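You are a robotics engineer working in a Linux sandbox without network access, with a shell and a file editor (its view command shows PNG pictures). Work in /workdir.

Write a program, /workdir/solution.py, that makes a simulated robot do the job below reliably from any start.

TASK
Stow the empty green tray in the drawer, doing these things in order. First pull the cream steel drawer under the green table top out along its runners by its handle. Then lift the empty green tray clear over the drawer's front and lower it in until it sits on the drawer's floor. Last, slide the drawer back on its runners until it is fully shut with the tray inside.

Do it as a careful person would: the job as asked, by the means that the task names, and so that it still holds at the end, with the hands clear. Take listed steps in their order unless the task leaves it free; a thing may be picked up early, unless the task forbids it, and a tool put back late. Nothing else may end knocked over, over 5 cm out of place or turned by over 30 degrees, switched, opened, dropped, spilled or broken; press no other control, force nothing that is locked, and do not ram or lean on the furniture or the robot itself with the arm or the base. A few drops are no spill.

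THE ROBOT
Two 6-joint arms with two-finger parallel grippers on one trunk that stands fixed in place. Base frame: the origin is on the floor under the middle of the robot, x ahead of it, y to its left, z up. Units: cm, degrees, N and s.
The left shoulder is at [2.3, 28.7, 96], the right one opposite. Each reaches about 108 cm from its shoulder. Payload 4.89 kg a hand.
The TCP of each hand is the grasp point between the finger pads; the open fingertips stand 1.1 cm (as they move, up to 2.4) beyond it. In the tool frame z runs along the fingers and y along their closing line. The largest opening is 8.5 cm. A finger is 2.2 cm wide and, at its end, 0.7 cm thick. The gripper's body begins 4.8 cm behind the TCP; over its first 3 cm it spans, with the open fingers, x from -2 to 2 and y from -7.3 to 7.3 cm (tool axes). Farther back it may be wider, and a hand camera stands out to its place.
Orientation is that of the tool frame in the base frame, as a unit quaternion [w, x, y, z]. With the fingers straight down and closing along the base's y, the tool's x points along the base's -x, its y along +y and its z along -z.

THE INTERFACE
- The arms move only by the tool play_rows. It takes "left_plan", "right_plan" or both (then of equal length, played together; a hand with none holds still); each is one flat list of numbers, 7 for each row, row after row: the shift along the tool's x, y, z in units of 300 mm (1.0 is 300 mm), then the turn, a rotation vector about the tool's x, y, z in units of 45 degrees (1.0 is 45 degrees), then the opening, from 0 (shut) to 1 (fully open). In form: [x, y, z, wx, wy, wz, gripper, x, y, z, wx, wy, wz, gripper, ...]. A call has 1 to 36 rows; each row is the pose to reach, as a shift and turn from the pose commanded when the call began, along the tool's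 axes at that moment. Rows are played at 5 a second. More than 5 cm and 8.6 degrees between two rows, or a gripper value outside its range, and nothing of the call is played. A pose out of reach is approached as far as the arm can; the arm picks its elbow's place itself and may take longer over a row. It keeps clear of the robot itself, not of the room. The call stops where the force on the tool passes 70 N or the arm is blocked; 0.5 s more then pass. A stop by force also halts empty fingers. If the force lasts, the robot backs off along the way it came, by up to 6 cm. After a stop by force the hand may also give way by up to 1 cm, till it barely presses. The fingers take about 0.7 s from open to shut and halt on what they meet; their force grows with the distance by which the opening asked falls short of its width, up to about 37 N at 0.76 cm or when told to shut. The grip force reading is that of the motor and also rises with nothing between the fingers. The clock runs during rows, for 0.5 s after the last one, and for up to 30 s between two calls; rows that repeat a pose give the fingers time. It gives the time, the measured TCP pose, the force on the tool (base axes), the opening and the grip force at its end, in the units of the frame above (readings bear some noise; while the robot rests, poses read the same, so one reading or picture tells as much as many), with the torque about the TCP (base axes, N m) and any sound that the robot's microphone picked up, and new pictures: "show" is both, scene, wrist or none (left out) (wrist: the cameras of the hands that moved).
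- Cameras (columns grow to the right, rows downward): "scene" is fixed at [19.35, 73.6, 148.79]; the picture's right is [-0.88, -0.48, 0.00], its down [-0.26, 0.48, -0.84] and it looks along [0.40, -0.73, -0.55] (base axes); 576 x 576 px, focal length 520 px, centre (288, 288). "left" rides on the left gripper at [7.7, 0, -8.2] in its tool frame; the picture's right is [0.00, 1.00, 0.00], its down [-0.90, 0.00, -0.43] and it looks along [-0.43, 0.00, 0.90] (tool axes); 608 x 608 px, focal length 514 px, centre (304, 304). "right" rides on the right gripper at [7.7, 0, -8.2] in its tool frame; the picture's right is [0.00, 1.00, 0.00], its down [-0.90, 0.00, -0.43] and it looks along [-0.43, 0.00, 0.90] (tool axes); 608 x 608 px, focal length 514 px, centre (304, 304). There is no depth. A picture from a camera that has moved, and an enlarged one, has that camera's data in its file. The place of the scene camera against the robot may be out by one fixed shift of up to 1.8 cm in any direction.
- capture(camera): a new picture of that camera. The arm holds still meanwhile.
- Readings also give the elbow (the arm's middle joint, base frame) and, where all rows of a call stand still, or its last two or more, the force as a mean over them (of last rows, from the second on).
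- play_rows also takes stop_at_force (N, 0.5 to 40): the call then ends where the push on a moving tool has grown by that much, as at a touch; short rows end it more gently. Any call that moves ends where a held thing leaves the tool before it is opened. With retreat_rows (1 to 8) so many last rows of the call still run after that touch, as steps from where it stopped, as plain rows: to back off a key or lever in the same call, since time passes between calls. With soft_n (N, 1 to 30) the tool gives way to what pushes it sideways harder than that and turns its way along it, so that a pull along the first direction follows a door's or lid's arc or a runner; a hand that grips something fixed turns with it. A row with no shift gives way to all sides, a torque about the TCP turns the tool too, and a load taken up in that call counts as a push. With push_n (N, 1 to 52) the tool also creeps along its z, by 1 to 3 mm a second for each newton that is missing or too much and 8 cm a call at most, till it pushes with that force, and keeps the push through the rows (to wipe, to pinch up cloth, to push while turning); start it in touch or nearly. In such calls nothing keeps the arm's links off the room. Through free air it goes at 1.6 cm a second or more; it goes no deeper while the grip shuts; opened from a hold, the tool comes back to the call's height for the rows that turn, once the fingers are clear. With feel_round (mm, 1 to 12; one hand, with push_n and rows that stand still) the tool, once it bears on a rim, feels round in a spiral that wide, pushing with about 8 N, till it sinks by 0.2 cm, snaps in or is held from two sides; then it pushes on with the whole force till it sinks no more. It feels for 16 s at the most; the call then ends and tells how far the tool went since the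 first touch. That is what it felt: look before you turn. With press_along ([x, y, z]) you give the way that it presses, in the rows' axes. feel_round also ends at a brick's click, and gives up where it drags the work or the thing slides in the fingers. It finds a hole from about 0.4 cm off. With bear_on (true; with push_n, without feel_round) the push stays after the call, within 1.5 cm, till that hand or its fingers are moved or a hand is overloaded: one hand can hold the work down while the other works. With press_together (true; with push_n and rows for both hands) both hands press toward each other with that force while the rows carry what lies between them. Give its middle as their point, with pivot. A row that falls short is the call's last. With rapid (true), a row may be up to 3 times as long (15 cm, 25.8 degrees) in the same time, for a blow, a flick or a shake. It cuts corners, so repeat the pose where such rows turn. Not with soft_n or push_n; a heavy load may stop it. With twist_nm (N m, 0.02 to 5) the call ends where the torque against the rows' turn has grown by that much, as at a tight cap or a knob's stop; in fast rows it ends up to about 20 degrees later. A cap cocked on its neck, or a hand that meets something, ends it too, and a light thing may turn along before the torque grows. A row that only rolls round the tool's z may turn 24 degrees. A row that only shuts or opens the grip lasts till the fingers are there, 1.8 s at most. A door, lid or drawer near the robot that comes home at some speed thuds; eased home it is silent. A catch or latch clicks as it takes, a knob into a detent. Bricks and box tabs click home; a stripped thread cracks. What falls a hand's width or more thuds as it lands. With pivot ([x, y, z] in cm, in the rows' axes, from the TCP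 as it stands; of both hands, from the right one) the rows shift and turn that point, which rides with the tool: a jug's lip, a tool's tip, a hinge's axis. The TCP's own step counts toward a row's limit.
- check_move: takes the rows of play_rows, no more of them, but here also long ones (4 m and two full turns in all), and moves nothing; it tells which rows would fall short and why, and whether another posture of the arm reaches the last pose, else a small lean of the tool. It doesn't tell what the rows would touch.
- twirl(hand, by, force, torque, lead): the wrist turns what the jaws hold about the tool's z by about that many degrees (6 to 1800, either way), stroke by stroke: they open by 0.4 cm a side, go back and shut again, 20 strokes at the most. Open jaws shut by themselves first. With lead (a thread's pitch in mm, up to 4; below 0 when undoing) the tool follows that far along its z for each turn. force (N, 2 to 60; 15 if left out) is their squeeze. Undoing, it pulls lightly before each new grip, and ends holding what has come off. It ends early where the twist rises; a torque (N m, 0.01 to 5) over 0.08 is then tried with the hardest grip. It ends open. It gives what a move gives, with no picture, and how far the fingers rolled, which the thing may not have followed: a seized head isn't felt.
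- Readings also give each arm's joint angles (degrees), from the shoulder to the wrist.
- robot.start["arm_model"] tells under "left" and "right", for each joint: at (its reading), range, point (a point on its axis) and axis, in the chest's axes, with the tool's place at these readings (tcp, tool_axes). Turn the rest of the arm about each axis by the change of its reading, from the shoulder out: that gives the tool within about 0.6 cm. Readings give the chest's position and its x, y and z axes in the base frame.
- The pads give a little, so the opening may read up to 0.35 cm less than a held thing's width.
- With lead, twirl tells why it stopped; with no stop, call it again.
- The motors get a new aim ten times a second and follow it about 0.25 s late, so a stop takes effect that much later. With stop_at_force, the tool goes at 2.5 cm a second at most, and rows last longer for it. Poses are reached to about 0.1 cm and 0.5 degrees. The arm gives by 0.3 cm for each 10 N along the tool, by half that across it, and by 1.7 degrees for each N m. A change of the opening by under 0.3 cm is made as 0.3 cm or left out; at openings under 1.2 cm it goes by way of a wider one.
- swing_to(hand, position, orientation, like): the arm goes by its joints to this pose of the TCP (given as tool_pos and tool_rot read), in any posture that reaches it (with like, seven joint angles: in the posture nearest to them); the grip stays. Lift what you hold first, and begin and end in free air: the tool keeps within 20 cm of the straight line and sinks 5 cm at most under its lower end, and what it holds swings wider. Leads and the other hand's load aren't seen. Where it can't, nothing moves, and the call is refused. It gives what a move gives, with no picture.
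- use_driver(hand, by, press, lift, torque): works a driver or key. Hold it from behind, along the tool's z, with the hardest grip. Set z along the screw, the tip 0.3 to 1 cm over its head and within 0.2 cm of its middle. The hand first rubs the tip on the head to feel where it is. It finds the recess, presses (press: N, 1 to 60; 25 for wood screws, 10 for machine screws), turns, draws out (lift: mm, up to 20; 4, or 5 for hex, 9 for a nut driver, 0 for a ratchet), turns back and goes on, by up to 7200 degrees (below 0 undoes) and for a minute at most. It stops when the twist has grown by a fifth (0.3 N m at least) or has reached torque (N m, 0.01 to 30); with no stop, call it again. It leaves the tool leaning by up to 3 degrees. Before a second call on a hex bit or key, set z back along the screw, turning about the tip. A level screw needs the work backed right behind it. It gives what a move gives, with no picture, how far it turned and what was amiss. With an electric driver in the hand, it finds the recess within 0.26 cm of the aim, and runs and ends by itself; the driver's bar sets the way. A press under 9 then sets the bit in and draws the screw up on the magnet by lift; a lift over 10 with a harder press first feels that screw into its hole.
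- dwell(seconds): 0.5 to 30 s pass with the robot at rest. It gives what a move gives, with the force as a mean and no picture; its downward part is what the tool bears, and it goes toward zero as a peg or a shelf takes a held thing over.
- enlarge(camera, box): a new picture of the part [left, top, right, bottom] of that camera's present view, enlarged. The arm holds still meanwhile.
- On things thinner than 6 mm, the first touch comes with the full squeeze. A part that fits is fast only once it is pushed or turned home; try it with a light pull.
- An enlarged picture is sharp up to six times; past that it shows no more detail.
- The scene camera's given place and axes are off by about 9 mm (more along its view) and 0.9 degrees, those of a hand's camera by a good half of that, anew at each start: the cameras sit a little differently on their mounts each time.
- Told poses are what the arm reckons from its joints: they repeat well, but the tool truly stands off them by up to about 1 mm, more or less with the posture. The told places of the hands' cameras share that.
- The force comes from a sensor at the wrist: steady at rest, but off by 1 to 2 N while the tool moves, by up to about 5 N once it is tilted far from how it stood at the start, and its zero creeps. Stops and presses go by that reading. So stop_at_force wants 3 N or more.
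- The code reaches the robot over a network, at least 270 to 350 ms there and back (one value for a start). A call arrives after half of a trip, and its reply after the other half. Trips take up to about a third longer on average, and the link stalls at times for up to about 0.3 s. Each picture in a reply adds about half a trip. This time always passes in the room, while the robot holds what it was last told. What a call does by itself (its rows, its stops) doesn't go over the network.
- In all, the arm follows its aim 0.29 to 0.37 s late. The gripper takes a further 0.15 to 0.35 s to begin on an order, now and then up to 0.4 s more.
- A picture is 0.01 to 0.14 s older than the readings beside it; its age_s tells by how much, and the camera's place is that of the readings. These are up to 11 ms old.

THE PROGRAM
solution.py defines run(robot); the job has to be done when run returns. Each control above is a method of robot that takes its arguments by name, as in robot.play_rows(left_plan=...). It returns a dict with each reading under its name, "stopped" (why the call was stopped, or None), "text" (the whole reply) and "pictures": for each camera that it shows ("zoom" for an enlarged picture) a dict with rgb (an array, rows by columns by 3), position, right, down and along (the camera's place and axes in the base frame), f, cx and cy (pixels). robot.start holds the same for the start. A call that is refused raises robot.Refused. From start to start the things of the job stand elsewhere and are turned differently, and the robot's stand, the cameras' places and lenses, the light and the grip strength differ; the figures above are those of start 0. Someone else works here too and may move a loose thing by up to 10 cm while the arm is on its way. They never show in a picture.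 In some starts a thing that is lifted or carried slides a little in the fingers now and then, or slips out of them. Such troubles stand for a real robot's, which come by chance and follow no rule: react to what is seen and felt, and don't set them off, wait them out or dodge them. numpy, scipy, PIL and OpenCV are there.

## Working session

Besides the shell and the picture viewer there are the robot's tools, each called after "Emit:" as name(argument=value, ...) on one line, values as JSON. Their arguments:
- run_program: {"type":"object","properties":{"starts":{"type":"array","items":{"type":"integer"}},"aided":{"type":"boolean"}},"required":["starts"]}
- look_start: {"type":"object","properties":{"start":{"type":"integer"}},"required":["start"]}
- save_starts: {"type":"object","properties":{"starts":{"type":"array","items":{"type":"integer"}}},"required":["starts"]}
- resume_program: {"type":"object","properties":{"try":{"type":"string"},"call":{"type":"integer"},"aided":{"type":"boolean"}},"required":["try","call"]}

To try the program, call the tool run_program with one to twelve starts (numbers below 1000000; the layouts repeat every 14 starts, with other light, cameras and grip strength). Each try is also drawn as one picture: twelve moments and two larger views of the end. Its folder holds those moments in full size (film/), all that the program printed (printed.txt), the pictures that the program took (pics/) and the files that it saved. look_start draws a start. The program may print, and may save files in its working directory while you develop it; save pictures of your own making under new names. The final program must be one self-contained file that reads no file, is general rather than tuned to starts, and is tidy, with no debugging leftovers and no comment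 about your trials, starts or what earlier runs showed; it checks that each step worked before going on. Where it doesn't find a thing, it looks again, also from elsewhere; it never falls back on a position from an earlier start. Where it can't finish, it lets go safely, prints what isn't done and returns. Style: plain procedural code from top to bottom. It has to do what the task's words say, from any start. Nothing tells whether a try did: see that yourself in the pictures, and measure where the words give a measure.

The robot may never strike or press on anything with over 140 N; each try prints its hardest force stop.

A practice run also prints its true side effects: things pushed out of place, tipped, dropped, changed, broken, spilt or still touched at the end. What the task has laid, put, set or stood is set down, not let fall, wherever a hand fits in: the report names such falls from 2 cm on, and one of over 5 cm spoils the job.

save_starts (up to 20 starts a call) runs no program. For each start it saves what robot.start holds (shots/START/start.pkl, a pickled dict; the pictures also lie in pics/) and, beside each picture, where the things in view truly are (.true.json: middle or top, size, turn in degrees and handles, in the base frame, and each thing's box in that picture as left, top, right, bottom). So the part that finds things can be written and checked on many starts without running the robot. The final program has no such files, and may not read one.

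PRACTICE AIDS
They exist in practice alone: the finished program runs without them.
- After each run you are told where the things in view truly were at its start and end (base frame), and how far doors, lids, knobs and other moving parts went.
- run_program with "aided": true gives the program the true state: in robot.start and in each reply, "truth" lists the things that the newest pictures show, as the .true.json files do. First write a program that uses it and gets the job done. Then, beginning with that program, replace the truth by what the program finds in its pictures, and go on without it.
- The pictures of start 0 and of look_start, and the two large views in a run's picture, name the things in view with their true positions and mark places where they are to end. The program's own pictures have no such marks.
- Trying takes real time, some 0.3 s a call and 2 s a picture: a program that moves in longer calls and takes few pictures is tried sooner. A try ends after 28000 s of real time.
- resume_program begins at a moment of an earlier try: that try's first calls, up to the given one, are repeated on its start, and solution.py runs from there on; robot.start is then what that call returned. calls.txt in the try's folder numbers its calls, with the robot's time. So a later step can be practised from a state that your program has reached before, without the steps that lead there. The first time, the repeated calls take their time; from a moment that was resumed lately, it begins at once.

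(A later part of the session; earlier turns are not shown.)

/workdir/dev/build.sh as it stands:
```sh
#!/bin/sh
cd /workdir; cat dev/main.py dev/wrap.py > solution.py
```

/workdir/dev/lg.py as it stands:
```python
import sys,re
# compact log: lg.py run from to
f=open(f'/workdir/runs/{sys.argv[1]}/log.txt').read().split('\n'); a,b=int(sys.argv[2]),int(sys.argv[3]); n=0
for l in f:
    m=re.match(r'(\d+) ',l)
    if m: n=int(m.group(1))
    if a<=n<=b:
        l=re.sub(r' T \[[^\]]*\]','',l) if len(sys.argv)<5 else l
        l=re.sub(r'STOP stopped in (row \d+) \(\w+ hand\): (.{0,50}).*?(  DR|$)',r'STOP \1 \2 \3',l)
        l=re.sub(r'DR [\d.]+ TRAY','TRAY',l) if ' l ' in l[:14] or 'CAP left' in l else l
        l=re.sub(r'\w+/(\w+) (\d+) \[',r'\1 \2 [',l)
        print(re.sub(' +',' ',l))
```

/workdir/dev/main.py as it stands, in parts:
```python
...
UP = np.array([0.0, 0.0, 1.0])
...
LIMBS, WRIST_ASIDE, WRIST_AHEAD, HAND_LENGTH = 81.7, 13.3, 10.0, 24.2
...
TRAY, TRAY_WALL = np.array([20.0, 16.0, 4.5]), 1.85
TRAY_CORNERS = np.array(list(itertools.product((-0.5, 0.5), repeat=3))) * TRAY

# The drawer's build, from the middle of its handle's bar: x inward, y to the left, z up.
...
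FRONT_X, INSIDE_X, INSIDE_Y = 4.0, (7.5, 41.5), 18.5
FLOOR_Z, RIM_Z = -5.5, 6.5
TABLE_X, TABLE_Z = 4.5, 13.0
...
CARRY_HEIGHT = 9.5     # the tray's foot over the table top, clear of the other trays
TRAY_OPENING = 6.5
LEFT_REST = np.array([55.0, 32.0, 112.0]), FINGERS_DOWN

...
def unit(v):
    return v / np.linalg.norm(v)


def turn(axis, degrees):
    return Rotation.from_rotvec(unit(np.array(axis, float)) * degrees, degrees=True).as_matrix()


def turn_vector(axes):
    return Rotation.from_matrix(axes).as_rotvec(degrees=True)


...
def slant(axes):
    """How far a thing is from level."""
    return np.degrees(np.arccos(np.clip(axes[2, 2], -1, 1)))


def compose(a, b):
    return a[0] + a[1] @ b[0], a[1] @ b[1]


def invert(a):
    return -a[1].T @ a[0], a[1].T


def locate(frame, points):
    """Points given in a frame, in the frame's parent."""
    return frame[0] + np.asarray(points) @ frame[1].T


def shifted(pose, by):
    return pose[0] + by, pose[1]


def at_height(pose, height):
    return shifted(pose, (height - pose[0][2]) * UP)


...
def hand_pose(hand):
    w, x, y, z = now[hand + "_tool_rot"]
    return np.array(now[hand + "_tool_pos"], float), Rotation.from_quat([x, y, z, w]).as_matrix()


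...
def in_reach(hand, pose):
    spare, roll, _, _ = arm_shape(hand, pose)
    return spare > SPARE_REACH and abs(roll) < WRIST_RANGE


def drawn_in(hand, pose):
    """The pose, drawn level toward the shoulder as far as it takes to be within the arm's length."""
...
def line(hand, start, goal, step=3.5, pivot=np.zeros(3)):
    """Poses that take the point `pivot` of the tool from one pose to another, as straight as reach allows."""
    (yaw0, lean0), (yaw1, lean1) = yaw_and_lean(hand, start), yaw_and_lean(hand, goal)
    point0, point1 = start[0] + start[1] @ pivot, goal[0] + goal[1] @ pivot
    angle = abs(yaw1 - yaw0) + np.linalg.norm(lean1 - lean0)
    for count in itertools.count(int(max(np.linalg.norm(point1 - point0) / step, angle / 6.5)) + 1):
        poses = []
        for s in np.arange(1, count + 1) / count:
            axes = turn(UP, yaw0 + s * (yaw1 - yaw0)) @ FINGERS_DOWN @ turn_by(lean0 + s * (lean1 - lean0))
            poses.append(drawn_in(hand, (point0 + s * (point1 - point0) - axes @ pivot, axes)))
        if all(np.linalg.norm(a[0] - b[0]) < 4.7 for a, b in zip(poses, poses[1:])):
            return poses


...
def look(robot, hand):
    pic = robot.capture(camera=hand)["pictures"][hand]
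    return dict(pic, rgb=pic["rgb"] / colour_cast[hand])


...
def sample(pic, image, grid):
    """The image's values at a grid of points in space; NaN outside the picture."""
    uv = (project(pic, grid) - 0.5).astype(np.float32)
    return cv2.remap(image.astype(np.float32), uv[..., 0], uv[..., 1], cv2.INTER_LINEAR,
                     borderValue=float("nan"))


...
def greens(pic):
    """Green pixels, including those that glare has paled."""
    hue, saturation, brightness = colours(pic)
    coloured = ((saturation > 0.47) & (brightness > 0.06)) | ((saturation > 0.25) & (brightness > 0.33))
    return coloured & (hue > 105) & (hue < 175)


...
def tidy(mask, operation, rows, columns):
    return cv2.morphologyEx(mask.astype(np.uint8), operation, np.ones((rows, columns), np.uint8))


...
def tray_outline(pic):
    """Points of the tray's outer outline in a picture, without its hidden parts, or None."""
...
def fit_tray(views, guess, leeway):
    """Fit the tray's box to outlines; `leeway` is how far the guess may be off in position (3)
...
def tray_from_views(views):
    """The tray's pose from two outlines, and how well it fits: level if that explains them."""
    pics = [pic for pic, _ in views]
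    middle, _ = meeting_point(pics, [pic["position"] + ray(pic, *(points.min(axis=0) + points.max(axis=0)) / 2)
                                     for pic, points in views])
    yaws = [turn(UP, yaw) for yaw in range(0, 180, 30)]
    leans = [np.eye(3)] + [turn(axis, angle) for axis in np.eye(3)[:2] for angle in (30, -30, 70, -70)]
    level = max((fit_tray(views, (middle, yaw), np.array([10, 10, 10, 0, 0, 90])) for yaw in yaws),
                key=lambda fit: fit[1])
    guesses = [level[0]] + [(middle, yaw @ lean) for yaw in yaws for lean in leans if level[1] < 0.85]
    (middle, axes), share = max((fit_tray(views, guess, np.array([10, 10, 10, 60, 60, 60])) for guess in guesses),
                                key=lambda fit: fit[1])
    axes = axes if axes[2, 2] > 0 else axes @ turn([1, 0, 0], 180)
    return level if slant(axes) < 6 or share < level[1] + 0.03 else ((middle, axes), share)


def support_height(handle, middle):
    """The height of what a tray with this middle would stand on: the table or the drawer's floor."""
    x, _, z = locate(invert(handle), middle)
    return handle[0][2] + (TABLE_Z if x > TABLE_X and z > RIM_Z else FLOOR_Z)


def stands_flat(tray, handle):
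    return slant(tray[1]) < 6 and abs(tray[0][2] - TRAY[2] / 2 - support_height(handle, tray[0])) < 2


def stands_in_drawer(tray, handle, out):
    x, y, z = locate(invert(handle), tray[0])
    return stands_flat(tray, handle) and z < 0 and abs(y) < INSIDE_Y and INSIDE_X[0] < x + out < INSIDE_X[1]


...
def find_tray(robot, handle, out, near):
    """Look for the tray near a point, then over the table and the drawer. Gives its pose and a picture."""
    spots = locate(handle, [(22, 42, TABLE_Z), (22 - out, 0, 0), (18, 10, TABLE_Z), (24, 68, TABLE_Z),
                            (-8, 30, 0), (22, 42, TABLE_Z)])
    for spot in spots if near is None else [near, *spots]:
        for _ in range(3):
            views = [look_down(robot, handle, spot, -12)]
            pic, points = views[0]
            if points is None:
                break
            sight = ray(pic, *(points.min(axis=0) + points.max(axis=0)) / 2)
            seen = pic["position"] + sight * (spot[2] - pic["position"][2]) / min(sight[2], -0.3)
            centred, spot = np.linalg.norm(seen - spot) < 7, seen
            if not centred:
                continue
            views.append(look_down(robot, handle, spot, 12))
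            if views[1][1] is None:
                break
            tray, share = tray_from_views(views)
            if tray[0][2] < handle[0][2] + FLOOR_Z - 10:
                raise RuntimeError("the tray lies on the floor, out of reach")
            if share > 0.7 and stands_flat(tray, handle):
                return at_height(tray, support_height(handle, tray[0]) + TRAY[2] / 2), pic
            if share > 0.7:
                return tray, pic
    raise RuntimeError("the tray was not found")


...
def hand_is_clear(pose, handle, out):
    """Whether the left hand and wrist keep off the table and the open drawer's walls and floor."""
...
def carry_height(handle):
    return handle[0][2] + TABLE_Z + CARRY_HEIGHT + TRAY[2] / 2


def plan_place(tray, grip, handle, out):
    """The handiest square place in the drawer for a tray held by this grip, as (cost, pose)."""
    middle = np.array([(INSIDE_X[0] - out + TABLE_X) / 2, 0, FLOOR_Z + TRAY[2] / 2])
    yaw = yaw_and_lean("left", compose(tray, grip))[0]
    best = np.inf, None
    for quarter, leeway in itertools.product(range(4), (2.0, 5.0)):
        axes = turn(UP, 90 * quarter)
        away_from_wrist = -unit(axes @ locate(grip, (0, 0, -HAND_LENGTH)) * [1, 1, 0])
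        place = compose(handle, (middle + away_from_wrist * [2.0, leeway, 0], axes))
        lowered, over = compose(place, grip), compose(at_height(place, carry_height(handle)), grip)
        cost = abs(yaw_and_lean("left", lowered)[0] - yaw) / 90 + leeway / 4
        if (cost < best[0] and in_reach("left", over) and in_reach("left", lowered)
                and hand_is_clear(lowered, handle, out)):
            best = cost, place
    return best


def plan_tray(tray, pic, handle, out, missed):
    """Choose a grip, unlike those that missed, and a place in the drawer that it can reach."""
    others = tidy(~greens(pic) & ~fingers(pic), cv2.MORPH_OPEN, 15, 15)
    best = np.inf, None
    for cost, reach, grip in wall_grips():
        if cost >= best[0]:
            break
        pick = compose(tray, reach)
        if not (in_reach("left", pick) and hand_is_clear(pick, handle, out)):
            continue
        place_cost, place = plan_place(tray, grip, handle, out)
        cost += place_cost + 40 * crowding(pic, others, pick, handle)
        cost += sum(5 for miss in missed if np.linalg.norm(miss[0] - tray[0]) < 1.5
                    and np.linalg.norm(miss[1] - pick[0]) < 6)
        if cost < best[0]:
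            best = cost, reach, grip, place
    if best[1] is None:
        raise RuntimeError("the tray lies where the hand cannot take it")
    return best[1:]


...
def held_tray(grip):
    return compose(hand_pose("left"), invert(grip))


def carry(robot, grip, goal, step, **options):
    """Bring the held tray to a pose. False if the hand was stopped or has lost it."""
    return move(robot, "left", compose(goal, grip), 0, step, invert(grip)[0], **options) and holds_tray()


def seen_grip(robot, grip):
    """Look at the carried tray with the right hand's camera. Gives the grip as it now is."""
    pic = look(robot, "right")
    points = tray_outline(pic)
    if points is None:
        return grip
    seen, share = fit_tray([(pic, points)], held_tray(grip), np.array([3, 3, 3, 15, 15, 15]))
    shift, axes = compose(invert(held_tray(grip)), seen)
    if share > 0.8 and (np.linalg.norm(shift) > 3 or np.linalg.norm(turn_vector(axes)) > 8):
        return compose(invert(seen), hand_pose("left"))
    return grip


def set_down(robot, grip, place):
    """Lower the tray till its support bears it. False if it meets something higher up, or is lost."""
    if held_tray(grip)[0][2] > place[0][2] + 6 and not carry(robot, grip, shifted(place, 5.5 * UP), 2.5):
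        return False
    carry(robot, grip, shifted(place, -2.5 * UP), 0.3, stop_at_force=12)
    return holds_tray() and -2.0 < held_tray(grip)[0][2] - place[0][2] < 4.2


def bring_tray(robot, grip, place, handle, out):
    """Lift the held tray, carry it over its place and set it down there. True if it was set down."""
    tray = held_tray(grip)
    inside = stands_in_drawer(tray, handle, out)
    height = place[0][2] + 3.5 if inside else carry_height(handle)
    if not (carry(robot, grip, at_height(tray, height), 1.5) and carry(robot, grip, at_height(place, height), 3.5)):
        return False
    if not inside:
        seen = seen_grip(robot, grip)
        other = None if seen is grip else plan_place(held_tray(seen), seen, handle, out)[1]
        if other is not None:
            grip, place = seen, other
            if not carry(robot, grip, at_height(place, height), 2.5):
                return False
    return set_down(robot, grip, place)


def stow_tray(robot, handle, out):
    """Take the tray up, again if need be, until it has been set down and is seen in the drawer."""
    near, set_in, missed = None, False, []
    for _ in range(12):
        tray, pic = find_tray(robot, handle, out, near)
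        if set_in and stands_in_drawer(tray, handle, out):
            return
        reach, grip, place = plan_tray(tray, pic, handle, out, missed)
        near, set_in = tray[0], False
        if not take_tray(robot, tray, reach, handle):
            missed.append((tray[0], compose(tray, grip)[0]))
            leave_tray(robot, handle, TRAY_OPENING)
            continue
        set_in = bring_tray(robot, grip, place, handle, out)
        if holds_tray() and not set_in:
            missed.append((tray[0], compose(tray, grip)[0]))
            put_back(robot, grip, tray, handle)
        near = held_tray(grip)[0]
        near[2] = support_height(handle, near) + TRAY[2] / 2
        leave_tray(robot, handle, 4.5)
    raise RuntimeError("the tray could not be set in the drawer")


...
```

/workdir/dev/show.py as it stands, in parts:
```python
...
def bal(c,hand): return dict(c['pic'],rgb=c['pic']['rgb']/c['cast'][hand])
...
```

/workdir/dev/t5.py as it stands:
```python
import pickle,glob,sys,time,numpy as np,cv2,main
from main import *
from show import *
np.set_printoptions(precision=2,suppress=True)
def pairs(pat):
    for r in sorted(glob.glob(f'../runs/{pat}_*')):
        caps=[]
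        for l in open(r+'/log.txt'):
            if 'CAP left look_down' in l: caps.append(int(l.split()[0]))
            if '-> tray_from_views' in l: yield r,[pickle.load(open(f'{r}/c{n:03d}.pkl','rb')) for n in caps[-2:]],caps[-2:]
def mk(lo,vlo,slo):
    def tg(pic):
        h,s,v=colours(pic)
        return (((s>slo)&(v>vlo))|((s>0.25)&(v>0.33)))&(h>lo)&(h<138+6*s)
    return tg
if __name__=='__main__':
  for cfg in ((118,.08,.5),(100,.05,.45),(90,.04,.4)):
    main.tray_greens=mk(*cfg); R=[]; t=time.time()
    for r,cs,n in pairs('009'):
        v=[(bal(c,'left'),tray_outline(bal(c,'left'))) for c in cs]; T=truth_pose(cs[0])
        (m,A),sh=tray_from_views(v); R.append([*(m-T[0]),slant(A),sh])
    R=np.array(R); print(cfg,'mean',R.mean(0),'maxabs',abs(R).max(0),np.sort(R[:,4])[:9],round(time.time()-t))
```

View /tmp/sheet.png

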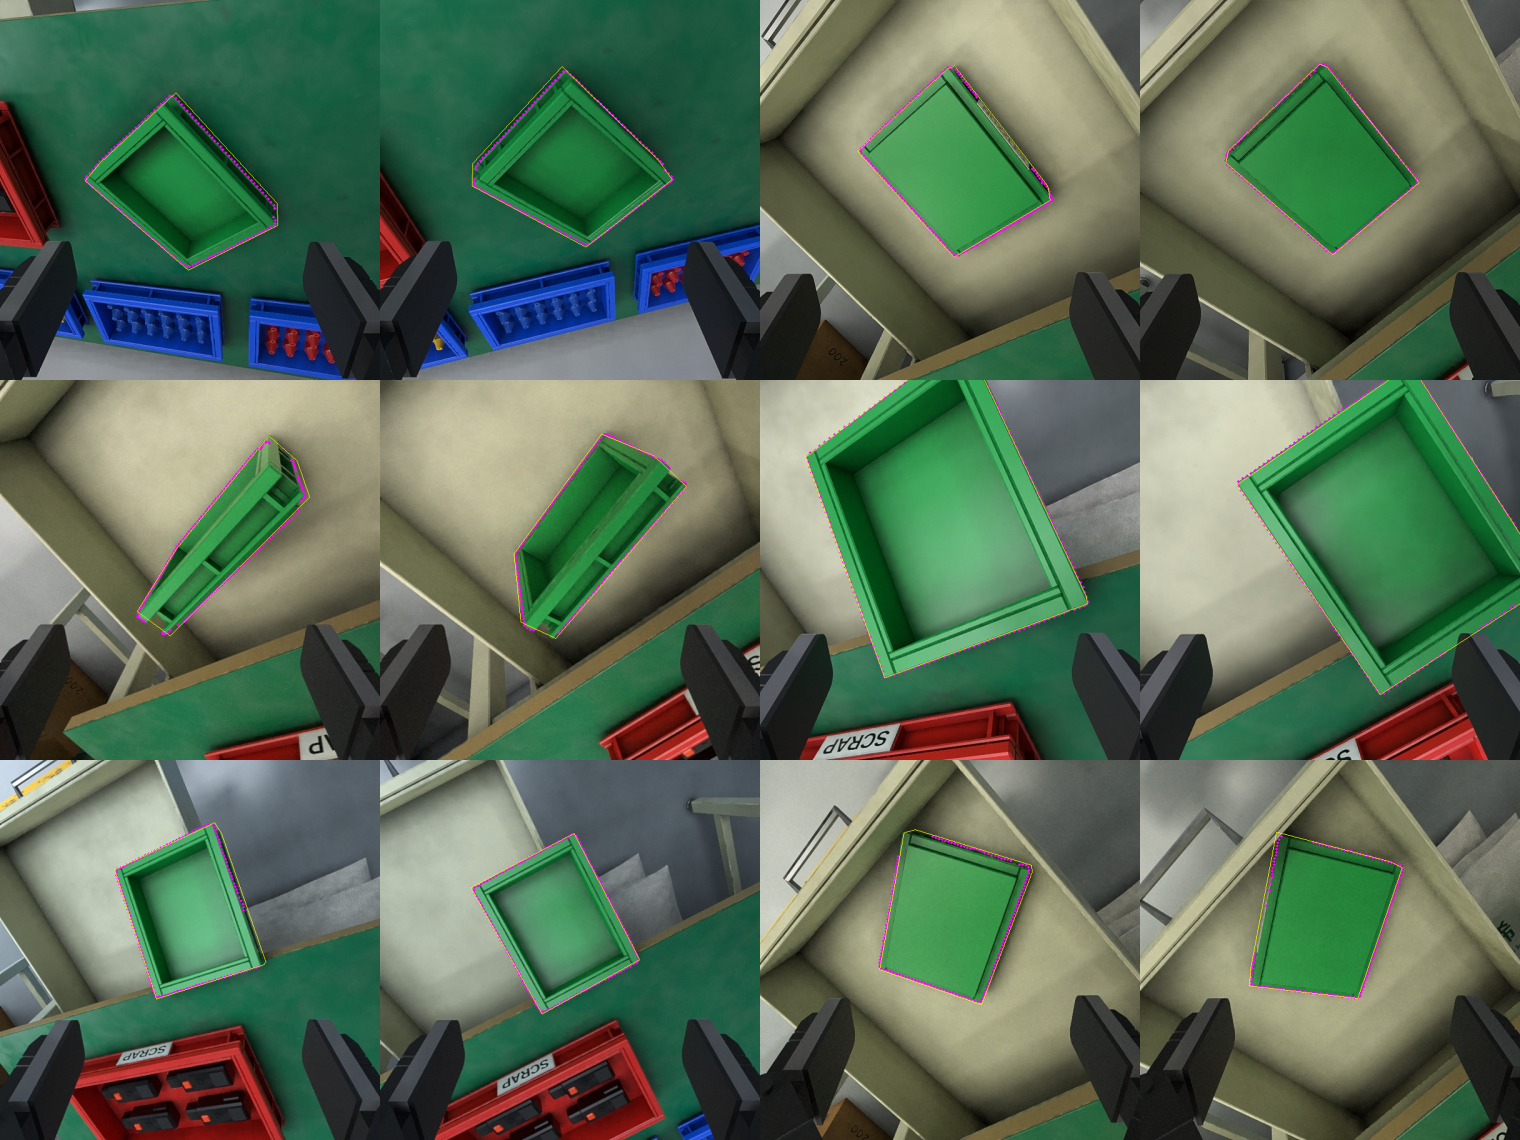

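```bash
cd /workdir/dev; cat > t7.py <<'E'
from t5 import *
import itertools
D=[];seen=set()
for pat in ('009','010'):
  for r,cs,n in pairs(pat):
    tr=[t for t in cs[0]['truth'] if t['name']=='nozzle tray']
    if not tr or tr[0]['centre'][2]<50: continue
    key=(r,tuple(tr[0]['centre']))
    if key in seen: continue
    seen.add(key)
    v=[(bal(c,'left'),tray_outline(bal(c,'left'))) for c in cs]
    D.append((r[-7:],n,tr[0],v))
pickle.dump([(a,b,c,[({k:(x.astype(np.float16) if k=='rgb' else x) for k,x in p.items()},o) for p,o in v]) for a,b,c,v in D],open('/tmp/D.pkl','wb'))
sq=np.array(list(itertools.product((-1,1),repeat=2)))
for d,t in ((0,1.5),(0.4,1.5),(0.7,1.5),(1.0,1.5),(0.7,0.8),(0.7,2.2)):
    main.TRAY_CORNERS=np.array([[*(s*(np.array([10,8])-i)),z] for s in sq for i,z in((0,2.25),(0,2.25-t),(d,-2.25))]); R=[]
    for r,n,tr,v in D:
        if tr['tilt']>3: continue
        (m,A),sh=fit_tray(v,(np.array(tr['centre']),turn(UP,tr['yaw'])),np.array([10,10,10,0,0,90])); R.append([*(m-tr['centre']),sh])
    R=np.array(R); print(d,t,len(R),R.mean(0),R.std(0),R[:,3].min().round(2))
E
python t7.py
```

```text
0 1.5 45 [ 0.18  0.07 -0.12  0.9 ] [0.41 0.26 0.56 0.05] 0.74
0.4 1.5 45 [-0.06  0.13  0.03  0.93] [0.41 0.26 0.54 0.06] 0.78
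0.7 1.5 45 [-0.17  0.16  0.08  0.89] [0.42 0.26 0.52 0.07] 0.72
1.0 1.5 45 [-0.24  0.17  0.12  0.86] [0.47 0.25 0.53 0.08] 0.68
0.7 0.8 45 [-0.2   0.16  0.11  0.88] [0.43 0.26 0.53 0.08] 0.69
0.7 2.2 45 [-0.13  0.15  0.05  0.91] [0.42 0.26 0.52 0.07] 0.76
```

```bash
cd /workdir/dev; python - <<'E'
s=open('main.py').read()
def rep(a,b,new):
    global s
    i=s.index(a); j=s.index(b,i) if b else len(s)
    s=s[:i]+new+s[j:]
s=s.replace("TRAY_CORNERS = np.array(list(itertools.product((-0.5, 0.5), repeat=3))) * TRAY\n",
"TRAY_CORNERS = np.array([np.array([x, y, z]) * size / 2 for x in (-1, 1) for y in (-1, 1)\n                         for z, size in ((1, TRAY), (-1, TRAY - [0.8, 0.8, 0]))])\n")
rep("    (middle, axes), share = max((fit_tray(views, guess","def support_height",'''    free = max((fit_tray(views, guess, np.array([10, 10, 10, 60, 60, 60])) for guess in guesses),
               key=lambda fit: fit[1])
    tray, share = free if 12 < slant(free[0][1]) < 168 and free[1] > level[1] + 0.03 else level
    return right_way_round(pics, tray), share


def right_way_round(pics, tray):
    """Turn a fitted box so that its z points out of the open side, where the inner walls show dark."""
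    pic = max(pics, key=lambda pic: abs(unit(pic["position"] - tray[0]) @ tray[1][:, 2]))
    facing = np.sign((pic["position"] - tray[0]) @ tray[1][:, 2])
    x, y = np.meshgrid(*(np.linspace(-half, half, 60) for half in TRAY[:2] / 2 - TRAY_WALL - 0.2))
    face = sample(pic, pic["rgb"][..., 1], locate(tray, np.dstack([x, y, np.full_like(x, facing * TRAY[2] / 2)])))
    dark, usual = np.nanpercentile(face, (5, 50))
    print('OPEN',round(dark/usual,2),end=' ')
    return tray if (dark < 0.75 * usual) == (facing > 0) else (tray[0], tray[1] @ turn([1, 0, 0], 180))


''')
open('main.py','w').write(s)
E
cat > t8.py <<'E'
import pickle,numpy as np
from main import *
for r,n,tr,v in pickle.load(open('/tmp/D.pkl','rb')):
    v=[(dict(p,rgb=p['rgb'].astype(float)),o) for p,o in v]
    P,sh=tray_from_views(v); print(tr['tilt'],round(slant(P[1])),round(sh,2),round(P[0][2]-tr['centre'][2],1),end=' | ')
E
python t8.py
```

```text
OPEN 0.4 0 0 0.79 1.0 | OPEN 0.39 0 0 0.82 0.9 | OPEN 0.45 0 0 0.97 -0.0 | OPEN 0.4 0 0 0.98 -0.2 | OPEN 0.35 0 0 0.97 -0.5 | OPEN 0.42 0 0 0.98 -0.5 | OPEN 0.39 0 0 0.98 -0.5 | OPEN 0.38 0 0 0.99 -0.4 | OPEN 0.6 0 0 0.96 -0.3 | OPEN 0.4 0 0 0.98 -0.3 | OPEN 0.43 0 0 0.92 0.5 | OPEN 0.39 0 0 0.9 0.5 | OPEN 0.42 0 0 0.87 0.6 | OPEN 0.37 0 0 0.92 0.5 | OPEN 0.38 0 0 0.91 0.6 | OPEN 0.45 0 0 0.96 0.4 | OPEN 0.39 0 0 0.97 0.2 | OPEN 0.45 0 0 0.77 1.0 | OPEN 0.41 0 0 0.78 0.9 | OPEN 0.39 0 0 0.83 0.9 | OPEN 0.43 0 0 0.81 0.9 | OPEN 0.52 0 0 0.89 0.7 | OPEN 0.39 0 0 0.84 0.8 | OPEN 0.45 0 0 0.85 0.4 | OPEN 0.49 0 0 0.94 0.3 | OPEN 0.49 0 0 0.88 -0.5 | OPEN 0.51 0 0 0.83 -0.6 | OPEN 0.48 0 0 0.9 -0.8 | OPEN 0.4 0 0 0.98 -0.4 | OPEN 0.44 0 0 0.82 0.7 | OPEN 0.93 180 180 0.9 -0.1 | OPEN 0.37 0 0 0.99 -0.3 | OPEN 0.43 0 0 0.95 -0.2 | OPEN 0.57 90 92 0.9 -0.7 | OPEN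 0.41 0 0 0.98 0.0 | OPEN 0.56 26 25 0.93 0.2 | OPEN 0.4 0 0 0.95 0.2 | OPEN 0.45 0 0 0.98 -0.0 | OPEN 0.36 0 0 0.97 -0.5 | OPEN 0.36 0 0 0.97 -0.4 | OPEN 0.38 0 0 0.97 -0.5 | OPEN 0.55 22 23 0.96 -0.7 | OPEN 0.42 0 0 0.97 -0.4 | OPEN 0.41 0 0 0.98 -0.4 | OPEN 0.34 0 0 0.97 -0.7 | OPEN 0.95 180 180 0.94 -1.5 | OPEN 0.6 0 0 0.96 -0.3 | OPEN 0.43 0 0 0.97 -0.4 | OPEN 0.58 0 0 0.98 -0.3 | OPEN 0.38 0 0 0.98 -0.2 | 
```

```bash
cd /workdir/dev; python - <<'E'
s=open('main.py').read()
def rep(a,b,new):
    global s
    i=s.index(a); j=s.index(b,i) if b else len(s)
    s=s[:i]+new+s[j:]
s=s.replace("    print('OPEN',round(dark/usual,2),end=' ')\n","").replace("dark < 0.75 * usual","dark < 0.82 * usual")
s=s.replace("share > 0.7 and stands_flat","share > 0.6 and stands_flat").replace("            if share > 0.7:\n","            if share > 0.6:\n")
s=s.replace("support_height(handle, tray[0])) < 2\n","support_height(handle, tray[0])) < 2.5\n")
s=s.replace("TRAY_OPENING = 6.5\n","TURNING_SPOT = (21.0, 31.0, 0.0)  # from here the way to the drawer leads over no bare floor\nTRAY_OPENING = 6.5\n")
rep('def plan_place(','def plan_tray(','''def way_to(tray, place, handle, out):
    """The tray's poses from lifted to over its place: it is squared up while still over the table."""
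    if stands_in_drawer(tray, handle, out):
        return [at_height(pose, place[0][2] + 3.5) for pose in (tray, place)]
    on_table = locate(invert(handle), tray[0])[0] > TABLE_X + 3
    squared = [(locate(handle, TURNING_SPOT), place[1])] if on_table else []
    return [at_height(pose, carry_height(handle)) for pose in (tray, *squared, place)]


def way_cost(way, grip, handle):
    """A way costs by its length in rows, and much more where the arm's reach bends it over the floor."""
    middle = invert(grip)[0]
    poses = [pose for a, b in zip(way, way[1:])
             for pose in line("left", compose(a, grip), compose(b, grip), 4.5, middle)]
    x, y, _ = locate(invert(handle), [locate(pose, middle) for pose in poses]).T
    return len(poses) / 14 + np.sum(np.clip(np.minimum(TABLE_X + 6 - x, y - INSIDE_Y + 3), 0, 3)) / 2


def plan_place(tray, grip, handle, out):
    """The handiest square place in the drawer for a tray held by this grip, as (cost, pose)."""
    middle = np.array([(INSIDE_X[0] - out + TABLE_X) / 2, 0, FLOOR_Z + TRAY[2] / 2])
    best = np.inf, None
    for quarter in range(4):
        axes = turn(UP, 90 * quarter)
        away_from_wrist = -unit(axes @ locate(grip, (0, 0, -HAND_LENGTH)) * [1, 1, 0])
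        for aside in (2.0, 5.0):
            place = compose(handle, (middle + away_from_wrist * [2.0, aside, 0], axes))
            way, lowered = way_to(tray, place, handle, out), compose(place, grip)
            if (in_reach("left", compose(way[-1], grip)) and in_reach("left", lowered)
                    and hand_is_clear(lowered, handle, out)):
                best = min(best, (way_cost(way, grip, handle), place), key=lambda option: option[0])
                break
    return best


''')
s=s.replace('''    others = tidy(~greens(pic)''','''    if slant(tray[1]) > 120:
        raise RuntimeError("the tray lies upside down")
    others = tidy(~greens(pic)''')
rep('def bring_tray(','def stow_tray(','''def bring_tray(robot, grip, place, handle, out):
    """Lift the held tray, carry it over its place and set it down there. True if it was set down."""
    lifted, *way = way_to(held_tray(grip), place, handle, out)
    if not (carry(robot, grip, lifted, 1.5) and all(carry(robot, grip, pose, 4.5) for pose in way)):
        return False
    seen = seen_grip(robot, grip)
    other = None if seen is None else plan_place(held_tray(seen), seen, handle, out)[1]
    if other is not None:
        grip, place = seen, other
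        if not carry(robot, grip, at_height(place, lifted[0][2]), 2.5):
            return False
    return set_down(robot, grip, place)


''')
rep('def seen_grip(','def set_down(','''def seen_grip(robot, grip):
    """Look at the carried tray with the right hand's camera. Gives the new grip if it has shifted."""
    pic = look(robot, "right")
    points = tray_outline(pic)
    if points is None:
        return None
    seen, share = fit_tray([(pic, points)], held_tray(grip), np.array([3, 3, 3, 15, 15, 15]))
    shift, axes = compose(invert(held_tray(grip)), seen)
    has_shifted = np.linalg.norm(shift[:2]) > 3 or np.linalg.norm(turn_vector(axes)) > 10
    return compose(invert(seen), hand_pose("left")) if share > 0.75 and has_shifted else None


''')
open('main.py','w').write(s)
E
cat > t_mc.py <<'E'
import pickle,time,json,sys,numpy as np
from main import *
import main
np.set_printoptions(precision=1,suppress=True)
main.crowding=lambda *a:0.0
main.greens=main.fingers=lambda p:np.zeros((20,20),bool)
rng=np.random.default_rng(0)
def cross(tray,g,p,H):
    way=way_to(tray,p,H,34.6); m=invert(g)[0]
    L=[line('left',compose(a,g),compose(b,g),4.5,m) for a,b in zip(way,way[1:])]
    P=np.array([locate(q,m)-H[0] for l in L for q in l]); i=np.argmax(P[:,0]<4.5)
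    return np.interp(4.5,P[[i,i-1],0],P[[i,i-1],1]),[len(l) for l in L],P[:len(L[0]),0].min()
for s in range(14):
    T={}
    for c in ('scene','left','right'):
        for t in json.load(open(f'../shots/{s}/pics/000_{c}.true.json'))['things']: T.setdefault(t['name'],t)
    h,c,y=np.array(T['moulding table tool drawer']['handles'][0]),np.array(T['nozzle tray']['centre']),T['nozzle tray']['yaw']
    H=(h,np.eye(3)); tray=(c,turn(UP,y))
    r,g,p=plan_tray(tray,{},H,34.6,[]); cy,n,mx=cross(tray,g,p,H)
    fails=0;t=time.time();C=[]
    for k in range(12):
        a=k*np.pi/6; tr=(c+10*np.array([np.cos(a),np.sin(a),0]),turn(UP,y))
        try: rr,gg,pp=plan_tray(tr,{},H,34.6,[]); C.append(cross(tr,gg,pp,H)[0])
        except RuntimeError: fails+=1; print('   fail',tr[0])
    print(s,'grip',g[0],round(slant(-g[1])),round(slant(-r[1])),p[0]-h,'cross',round(cy,1),n,round(mx,1),'moved: fails',fails,'cross max',round(max(C),1),round((time.time()-t)/12,2))
E
python t_mc.py
```

```text
0 grip [0.  7.1 1.2] 0 0 [-9.3  0.  -3.2] cross 14.1 [5, 10] 21.0 moved: fails 0 cross max 14.8 0.2
1 grip [-0.  -7.1  1.2] 0 0 [-9.3  0.  -3.2] cross 14.1 [3, 10] 20.3 moved: fails 0 cross max 14.1 0.21
   fail [111.6  17.2  82.2]
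2 grip [-0.  -7.1  1.2] 10 10 [-9.6  1.  -3.2] cross 14.8 [5, 10] 17.1 moved: fails 1 cross max 37.8 0.17
3 grip [0.  7.1 1.2] 20 20 [-9.8 -1.3 -3.2] cross 13.7 [6, 10] 21.0 moved: fails 0 cross max 14.1 0.17
4 grip [-0.  -7.1  1.2] 0 0 [-9.3  0.  -3.2] cross 14.1 [5, 10] 21.0 moved: fails 0 cross max 14.1 0.16
5 grip [0.  7.1 1.2] 0 0 [-9.3  0.  -3.2] cross 14.1 [9, 10] 21.0 moved: fails 0 cross max 14.1 0.3
6 grip [-9.1  0.   1.2] 0 0 [-9.3  0.  -3.2] cross 14.1 [2, 10] 20.5 moved: fails 0 cross max 15.3 0.15
7 grip [-0.  -7.1  1.2] 0 0 [-11.3  -2.   -3.2] cross 14.1 [4, 11] 18.9 moved: fails 0 cross max 14.1 0.2
8 grip [0.  7.1 1.2] 0 0 [-9.3  0.  -3.2] cross 14.1 [7, 10] 21.0 moved: fails 0 cross max 15.1 0.23
9 grip [-9.1  0.   1.2] 0 0 [-9.3  0.  -3.2] cross 14.1 [6, 10] 20.5 moved: fails 0 cross max 14.1 0.17
10 grip [-0.  -7.1  1.2] 0 0 [-9.3  0.  -3.2] cross 14.1 [4, 10] 16.9 moved: fails 0 cross max 14.1 0.13
11 grip [0.  7.1 1.2] 0 0 [-9.3  0.  -3.2] cross 14.1 [6, 10] 20.5 moved: fails 0 cross max 14.1 0.18
12 grip [-0.  -7.1  1.2] 0 0 [-9.3  0.  -3.2] cross 14.1 [5, 10] 21.0 moved: fails 0 cross max 15.1 0.21
13 grip [0.  7.1 1.2] 0 0 [-9.3  0.  -3.2] cross 14.1 [3, 10] 21.0 moved: fails 0 cross max 14.1 0.13
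```

```bash
cd /workdir/dev; python - <<'E'
s=open('main.py').read()
s=s.replace('''    for count in itertools.count(int(max(np.linalg.norm(point1 - point0) / step, angle / 6.5)) + 1):
''','''    fewest = int(max(np.linalg.norm(point1 - point0) / step, angle / 6.5)) + 1
    for count in range(fewest, 3 * fewest + 1):
''').replace('''        if all(np.linalg.norm(a[0] - b[0]) < 4.7 for a, b in zip(poses, poses[1:])):
            return poses
''','''        if all(np.linalg.norm(a[0] - b[0]) < 4.8 for a, b in zip([start] + poses, poses)):
            break
    return poses
''')
s=s.replace('''line("left", compose(a, grip), compose(b, grip), 4.5, middle)]''','''line("left", drawn_in("left", compose(a, grip)), compose(b, grip), 4.5, middle)]''')
open('main.py','w').write(s)
E
python - <<'E'
import glob,re,numpy as np
for r in sorted(glob.glob('/workdir/runs/0[01][0-9]_*')):
    try: L=open(r+'/log.txt').read().split('\n')
    except: continue
    P=[]
    for l in L:
        m=re.search(r'TRAY (\[.*?\]) y(\S+)',l)
        if 'take_tray True' in l or 'take_tray <' in l: break
        if m and 'set_fingers' not in l: P.append(eval(m.group(1))+[float(m.group(2))])
    if P and np.linalg.norm(np.subtract(P[-1],P[0])[:2])>1.5: print(r[-11:],P[0],np.round(np.subtract(P[-1],P[0]),1))
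E
python lg.py 010_start23 25 31 | cut -c1-220; cd ..; sh dev/build.sh
```

```text
008_start14 [92.1, 22.8, 82.2, 62.0] [ 6.3 -5.2  0.   0. ]
010_start16 [102.9, 22.2, 82.2, -118.0] [9.1 3.8 0.  0. ]
010_start17 [103.5, 14.4, 82.2, 38.0] [ 5.2 -5.7  0.   0. ]
010_start23 [100.3, 16.6, 82.2, -37.0] [-2.6 -5.3  0.   1. ]
25 69s l take_tray 22 [92.42, 22.01, 93.53] F [-0.3, 0.1, -0.3] w 6.51 0.0 
26 70s l take_tray 1 [92.36, 21.97, 93.63] F [-0.5, -0.1, -0.5] w 6.51 0.1 
27 CAP left tray_still_there TRAY [100.3, 16.6, 82.2] y-37.0 t0
 -> tray_still_there <[100.03 16.01 81.65] [ 0. 0. -36.6]>
28 73s l take_tray 4 [92.77, 21.42, 88.84] F [-0.5, -0.5, -0.3] w 6.51 0.0 TRAY [97.7, 11.3, 82.2] y-36.0 t0
29 75s l take_tray 15 [92.83, 21.37, 86.22] F [-1.7, 0.4, 1.5] w 6.51 0.2 STOP row 10 the force on the tool changed by as much as was as 
 -> take_tray False
30 78s l leave_tray 6 [92.78, 21.38, 91.17] F [-0.1, 0.0, -0.4] w 6.51 0.1 
31 79s l leave_tray 1 [92.85, 21.35, 91.8] F [0.0, -0.2, -0.5] w 6.51 0.1 
```

Emit:
run_program(starts=[100,101,102,103,104,105,106,107,108,109,110,111], aided=true)

```text
start 100: the program ran to its end; ended at 160 s after 57 calls; force stops 0; side effects: none; picture: runs/011_start100/film.png
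truly, at the start (base frame, cm): moulding table tool drawer middle [100.5, -21.0, 64.9], slid to 0.0 (shut 0.0, open 36.0); nozzle tray middle [102.9, 22.2, 82.2], turned -118.0 degrees
truly, at the end (base frame, cm): moulding table tool drawer middle [100.5, -21.0, 64.9], slid to 0.0 (shut 0.0, open 36.0); nozzle tray middle [101.7, -23.5, 63.7], turned 180.0 degrees; scrap housing middle [98.0, -13.1, 82.2], turned -90.0 degrees; scrap housing middle [98.0, -27.1, 82.2], turned -90.0 degrees; scrap tray middle [102.0, -20.0, 83.0], turned -90.0 degrees; scrap housing middle [106.0, -13.1, 82.2], turned -90.0 degrees; scrap housing middle [106.0, -27.1, 82.2], turned -90.0 degrees
truly, parts that move: moulding table tool drawer slides from 0 (shut) to 360 (open) mm: 0 at the start, 0 to 347 on the way, 0 at the end
Done: the tray is in the drawer and the drawer is shut.

start 101: the program ran to its end; ended at 190 s after 71 calls; force stops 0; side effects: none; picture: runs/011_start101/film.png
truly, at the start (base frame, cm): moulding table tool drawer middle [100.5, -26.0, 64.9], slid to 0.0 (shut 0.0, open 36.0); nozzle tray middle [103.5, 14.4, 82.2], turned 38.0 degrees
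truly, at the end (base frame, cm): moulding table tool drawer middle [100.5, -26.0, 64.9], slid to 0.0 (shut 0.0, open 36.0); nozzle tray middle [103.0, -27.5, 63.7], turned 0.0 degrees; scrap housing middle [98.0, -18.1, 82.2], turned -90.0 degrees; scrap housing middle [98.0, -32.1, 82.2], turned -90.0 degrees; scrap tray middle [102.0, -25.0, 83.0], turned -90.0 degrees; scrap housing middle [106.0, -18.1, 82.2], turned -90.0 degrees; scrap housing middle [106.0, -32.1, 82.2], turned -90.0 degrees
truly, parts that move: moulding table tool drawer slides from 0 (shut) to 360 (open) mm: 0 at the start, 0 to 345.3 on the way, 0 at the end
Done: the tray is in the drawer and the drawer is shut.

start 102: the program ran to its end; ended at 190 s after 71 calls; force stops 0; side effects: none; picture: runs/011_start102/film.png
truly, at the start (base frame, cm): moulding table tool drawer middle [95.5, -26.0, 64.9], slid to 0.0 (shut 0.0, open 36.0); nozzle tray middle [96.2, 15.0, 82.2], turned -121.0 degrees
truly, at the end (base frame, cm): moulding table tool drawer middle [95.5, -26.0, 64.9], slid to 0.0 (shut 0.0, open 36.0); nozzle tray middle [97.9, -26.2, 63.7], turned 180.0 degrees; scrap housing middle [93.0, -18.1, 82.2], turned -90.0 degrees; scrap housing middle [93.0, -32.1, 82.2], turned -90.0 degrees; scrap tray middle [97.0, -25.0, 83.0], turned -90.0 degrees; scrap housing middle [101.0, -18.1, 82.2], turned -90.0 degrees; scrap housing middle [101.0, -32.1, 82.2], turned -90.0 degrees
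truly, parts that move: moulding table tool drawer slides from 0 (shut) to 360 (open) mm: 0 at the start, 0 to 347.3 on the way, 0 at the end
Done: the tray is in the drawer and the drawer is shut.

start 103: the program ran to its end; ended at 199 s after 74 calls; force stops 0; side effects: none; picture: runs/011_start103/film.png
truly, at the start (base frame, cm): moulding table tool drawer middle [95.5, -16.0, 64.9], slid to 0.0 (shut 0.0, open 36.0); nozzle tray middle [96.1, 25.0, 82.2], turned 144.0 degrees; scrap housing middle [93.0, -22.1, 82.2], turned -90.0 degrees
truly, at the end (base frame, cm): moulding table tool drawer middle [95.5, -16.0, 64.9], slid to 0.0 (shut 0.0, open 36.0); nozzle tray middle [97.8, -16.3, 63.7], turned 90.0 degrees; scrap housing middle [93.0, -8.1, 82.2], turned -90.0 degrees; scrap housing middle [93.0, -22.1, 82.2], turned -90.0 degrees; scrap tray middle [97.0, -15.0, 83.0], turned -90.0 degrees; scrap housing middle [101.0, -8.1, 82.2], turned -90.0 degrees; scrap housing middle [101.0, -22.1, 82.2], turned -90.0 degrees
truly, parts that move: moulding table tool drawer slides from 0 (shut) to 360 (open) mm: 0 at the start, 0 to 345.5 on the way, 0 at the end
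Done: the tray is in the drawer and the drawer is shut.

start 104: the program ran to its end; ended at 158 s after 57 calls; force stops 0; side effects: none; picture: runs/011_start104/film.png
truly, at the start (base frame, cm): moulding table tool drawer middle [100.5, -21.0, 64.9], slid to 0.0 (shut 0.0, open 36.0); nozzle tray middle [97.9, 17.8, 82.2], turned 11.0 degrees
truly, at the end (base frame, cm): moulding table tool drawer middle [100.5, -21.0, 64.9], slid to 0.0 (shut 0.0, open 36.0); nozzle tray middle [102.9, -20.8, 63.7], turned 0.0 degrees; scrap housing middle [98.0, -13.1, 82.2], turned -90.0 degrees; scrap housing middle [98.0, -27.1, 82.2], turned -90.0 degrees; scrap tray middle [102.0, -20.0, 83.0], turned -90.0 degrees; scrap housing middle [106.0, -13.1, 82.2], turned -90.0 degrees; scrap housing middle [106.0, -27.1, 82.2], turned -90.0 degrees
truly, parts that move: moulding table tool drawer slides from 0 (shut) to 360 (open) mm: 0 at the start, 0 to 343.4 on the way, 0 at the end
Done: the tray is in the drawer and the drawer is shut.

start 105: the program ran to its end; ended at 163 s after 59 calls; force stops 0; side effects: none; picture: runs/011_start105/film.png
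truly, at the start (base frame, cm): moulding table tool drawer middle [95.5, -21.0, 64.9], slid to 0.0 (shut 0.0, open 36.0); nozzle tray middle [94.2, 15.9, 82.2], turned -155.0 degrees
truly, at the end (base frame, cm): moulding table tool drawer middle [95.5, -21.0, 64.9], slid to 0.0 (shut 0.0, open 36.0); nozzle tray middle [97.8, -19.9, 63.7], turned -90.0 degrees; scrap housing middle [93.0, -13.1, 82.2], turned -90.0 degrees; scrap housing middle [93.0, -27.1, 82.2], turned -90.0 degrees; scrap tray middle [97.0, -20.0, 83.0], turned -90.0 degrees; scrap housing middle [101.0, -13.1, 82.2], turned -90.0 degrees; scrap housing middle [101.0, -27.1, 82.2], turned -90.0 degrees
truly, parts that move: moulding table tool drawer slides from 0 (shut) to 360 (open) mm: 0 at the start, 0 to 345.8 on the way, 0 at the end
Done: the tray is in the drawer and the drawer is shut.

start 106: the program ran to its end; ended at 161 s after 57 calls; force stops 0; side effects: none; picture: runs/011_start106/film.png
truly, at the start (base frame, cm): moulding table tool drawer middle [95.5, -26.0, 64.9], slid to 0.0 (shut 0.0, open 36.0); nozzle tray middle [98.1, 17.8, 82.2], turned 45.0 degrees
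truly, at the end (base frame, cm): moulding table tool drawer middle [95.5, -26.0, 64.9], slid to 0.0 (shut 0.0, open 36.0); nozzle tray middle [97.9, -26.6, 63.7], turned 90.0 degrees; scrap housing middle [93.0, -18.1, 82.2], turned -90.0 degrees; scrap housing middle [93.0, -32.1, 82.2], turned -90.0 degrees; scrap tray middle [97.0, -25.0, 83.0], turned -90.0 degrees; scrap housing middle [101.0, -18.1, 82.2], turned -90.0 degrees; scrap housing middle [101.0, -32.1, 82.2], turned -90.0 degrees
truly, parts that move: moulding table tool drawer slides from 0 (shut) to 360 (open) mm: 0 at the start, 0 to 347.7 on the way, 0 at the end
Done: the tray is in the drawer and the drawer is shut.

start 107: the program ran to its end; ended at 163 s after 57 calls; force stops 0; side effects: none; picture: runs/011_start107/film.png
truly, at the start (base frame, cm): moulding table tool drawer middle [100.5, -21.0, 64.9], slid to 0.0 (shut 0.0, open 36.0); nozzle tray middle [100.3, 16.6, 82.2], turned -37.0 degrees
truly, at the end (base frame, cm): moulding table tool drawer middle [100.5, -21.0, 64.9], slid to 0.0 (shut 0.0, open 36.0); nozzle tray middle [103.1, -21.4, 63.7], turned 0.0 degrees; scrap housing middle [98.0, -13.1, 82.2], turned -90.0 degrees; scrap housing middle [98.0, -27.1, 82.2], turned -90.0 degrees; scrap tray middle [102.0, -20.0, 83.0], turned -90.0 degrees; scrap housing middle [106.0, -13.1, 82.2], turned -90.0 degrees; scrap housing middle [106.0, -27.1, 82.2], turned -90.0 degrees
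truly, parts that move: moulding table tool drawer slides from 0 (shut) to 360 (open) mm: 0 at the start, 0 to 346.1 on the way, 0 at the end
Done: the tray is in the drawer and the drawer is shut.

start 108: the program ran to its end; ended at 162 s after 57 calls; force stops 0; side effects: none; picture: runs/011_start108/film.png
truly, at the start (base frame, cm): moulding table tool drawer middle [100.5, -26.0, 64.9], slid to 0.0 (shut 0.0, open 36.0); nozzle tray middle [97.6, 16.8, 82.2], turned -115.0 degrees
truly, at the end (base frame, cm): moulding table tool drawer middle [100.5, -26.0, 64.9], slid to 0.0 (shut 0.0, open 36.0); nozzle tray middle [102.6, -25.8, 63.7], turned -90.0 degrees; scrap housing middle [98.0, -18.1, 82.2], turned -90.0 degrees; scrap housing middle [98.0, -32.1, 82.2], turned -90.0 degrees; scrap tray middle [102.0, -25.0, 83.0], turned -90.0 degrees; scrap housing middle [106.0, -18.1, 82.2], turned -90.0 degrees; scrap housing middle [106.0, -32.1, 82.2], turned -90.0 degrees
truly, parts that move: moulding table tool drawer slides from 0 (shut) to 360 (open) mm: 0 at the start, 0 to 345.2 on the way, 0 at the end
Done: the tray is in the drawer and the drawer is shut.

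start 109: the program ran to its end; ended at 159 s after 57 calls; force stops 0; side effects: none; picture: runs/011_start109/film.png
truly, at the start (base frame, cm): moulding table tool drawer middle [90.5, -26.0, 64.9], slid to 0.0 (shut 0.0, open 36.0); nozzle tray middle [87.9, 11.7, 82.2], turned 52.0 degrees
truly, at the end (base frame, cm): moulding table tool drawer middle [90.5, -26.0, 64.9], slid to 0.0 (shut 0.0, open 36.0); nozzle tray middle [92.8, -26.5, 63.7], turned 0.0 degrees; scrap housing middle [88.0, -18.1, 82.2], turned -90.0 degrees; scrap housing middle [88.0, -32.1, 82.2], turned -90.0 degrees; scrap tray middle [92.0, -25.0, 83.0], turned -90.0 degrees; scrap housing middle [96.0, -18.1, 82.2], turned -90.0 degrees; scrap housing middle [96.0, -32.1, 82.2], turned -90.0 degrees
truly, parts that move: moulding table tool drawer slides from 0 (shut) to 360 (open) mm: 0 at the start, 0 to 347.6 on the way, 0 at the end
Done: the tray is in the drawer and the drawer is shut.

start 110: the program ran to its end; ended at 210 s after 84 calls; force stops 0; side effects: none; picture: runs/011_start110/film.png
truly, at the start (base frame, cm): moulding table tool drawer middle [95.5, -21.0, 64.9], slid to 0.0 (shut 0.0, open 36.0); nozzle tray middle [98.3, 19.4, 82.2], turned -116.0 degrees
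truly, at the end (base frame, cm): moulding table tool drawer middle [95.5, -21.0, 64.9], slid to 0.0 (shut 0.0, open 36.0); nozzle tray middle [96.6, -15.8, 63.7], turned -90.0 degrees; scrap housing middle [93.0, -13.1, 82.2], turned -90.0 degrees; scrap housing middle [93.0, -27.1, 82.2], turned -90.0 degrees; scrap tray middle [97.0, -20.0, 83.0], turned -90.0 degrees; scrap housing middle [101.0, -13.1, 82.2], turned -90.0 degrees; scrap housing middle [101.0, -27.1, 82.2], turned -90.0 degrees
truly, parts that move: moulding table tool drawer slides from 0 (shut) to 360 (open) mm: 0 at the start, 0 to 347.1 on the way, 0 at the end
Done: the tray is in the drawer and the drawer is shut.

start 111: the program ran to its end; ended at 159 s after 57 calls; force stops 0; side effects: none; picture: runs/011_start111/film.png
truly, at the start (base frame, cm): moulding table tool drawer middle [95.5, -26.0, 64.9], slid to 0.0 (shut 0.0, open 36.0); nozzle tray middle [96.3, 15.3, 82.2], turned 82.0 degrees
truly, at the end (base frame, cm): moulding table tool drawer middle [95.5, -26.0, 64.9], slid to 0.0 (shut 0.0, open 36.0); nozzle tray middle [97.8, -26.5, 63.7], turned 90.0 degrees; scrap housing middle [93.0, -18.1, 82.2], turned -90.0 degrees; scrap housing middle [93.0, -32.1, 82.2], turned -90.0 degrees; scrap tray middle [97.0, -25.0, 83.0], turned -90.0 degrees; scrap housing middle [101.0, -18.1, 82.2], turned -90.0 degrees; scrap housing middle [101.0, -32.1, 82.2], turned -90.0 degrees
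truly, parts that move: moulding table tool drawer slides from 0 (shut) to 360 (open) mm: 0 at the start, 0 to 343.5 on the way, 0 at the end
Done: the tray is in the drawer and the drawer is shut.
```

```bash
cd /workdir; python dev/sm.py 011 | sed -E 's/felt [0-9.]+; //; s/out [0-9.]+;? ?//g; s/DR [0-9.]+//; s/share 0.[89][0-9]?; //g' | cut -c1-420
```

```text
100 Fmax 11 | ok
101 Fmax 14 moved?; take_tray-; | ok
102 Fmax 13 29:touch stow_tray/take_tray; take_tray-; | ok
103 Fmax 15 36:SLIP [61.5, -15.5, 63.9] y103.0 t1; 36:snd; set_down-; | ok
104 Fmax 13 | ok
105 Fmax 15 | ok
106 Fmax 10 | ok
107 Fmax 16 | ok
108 Fmax 11 | ok
109 Fmax 9 | ok
110 Fmax 12 moved?; take_tray-; moved?; take_tray-; | ok
111 Fmax 15 | ok
```

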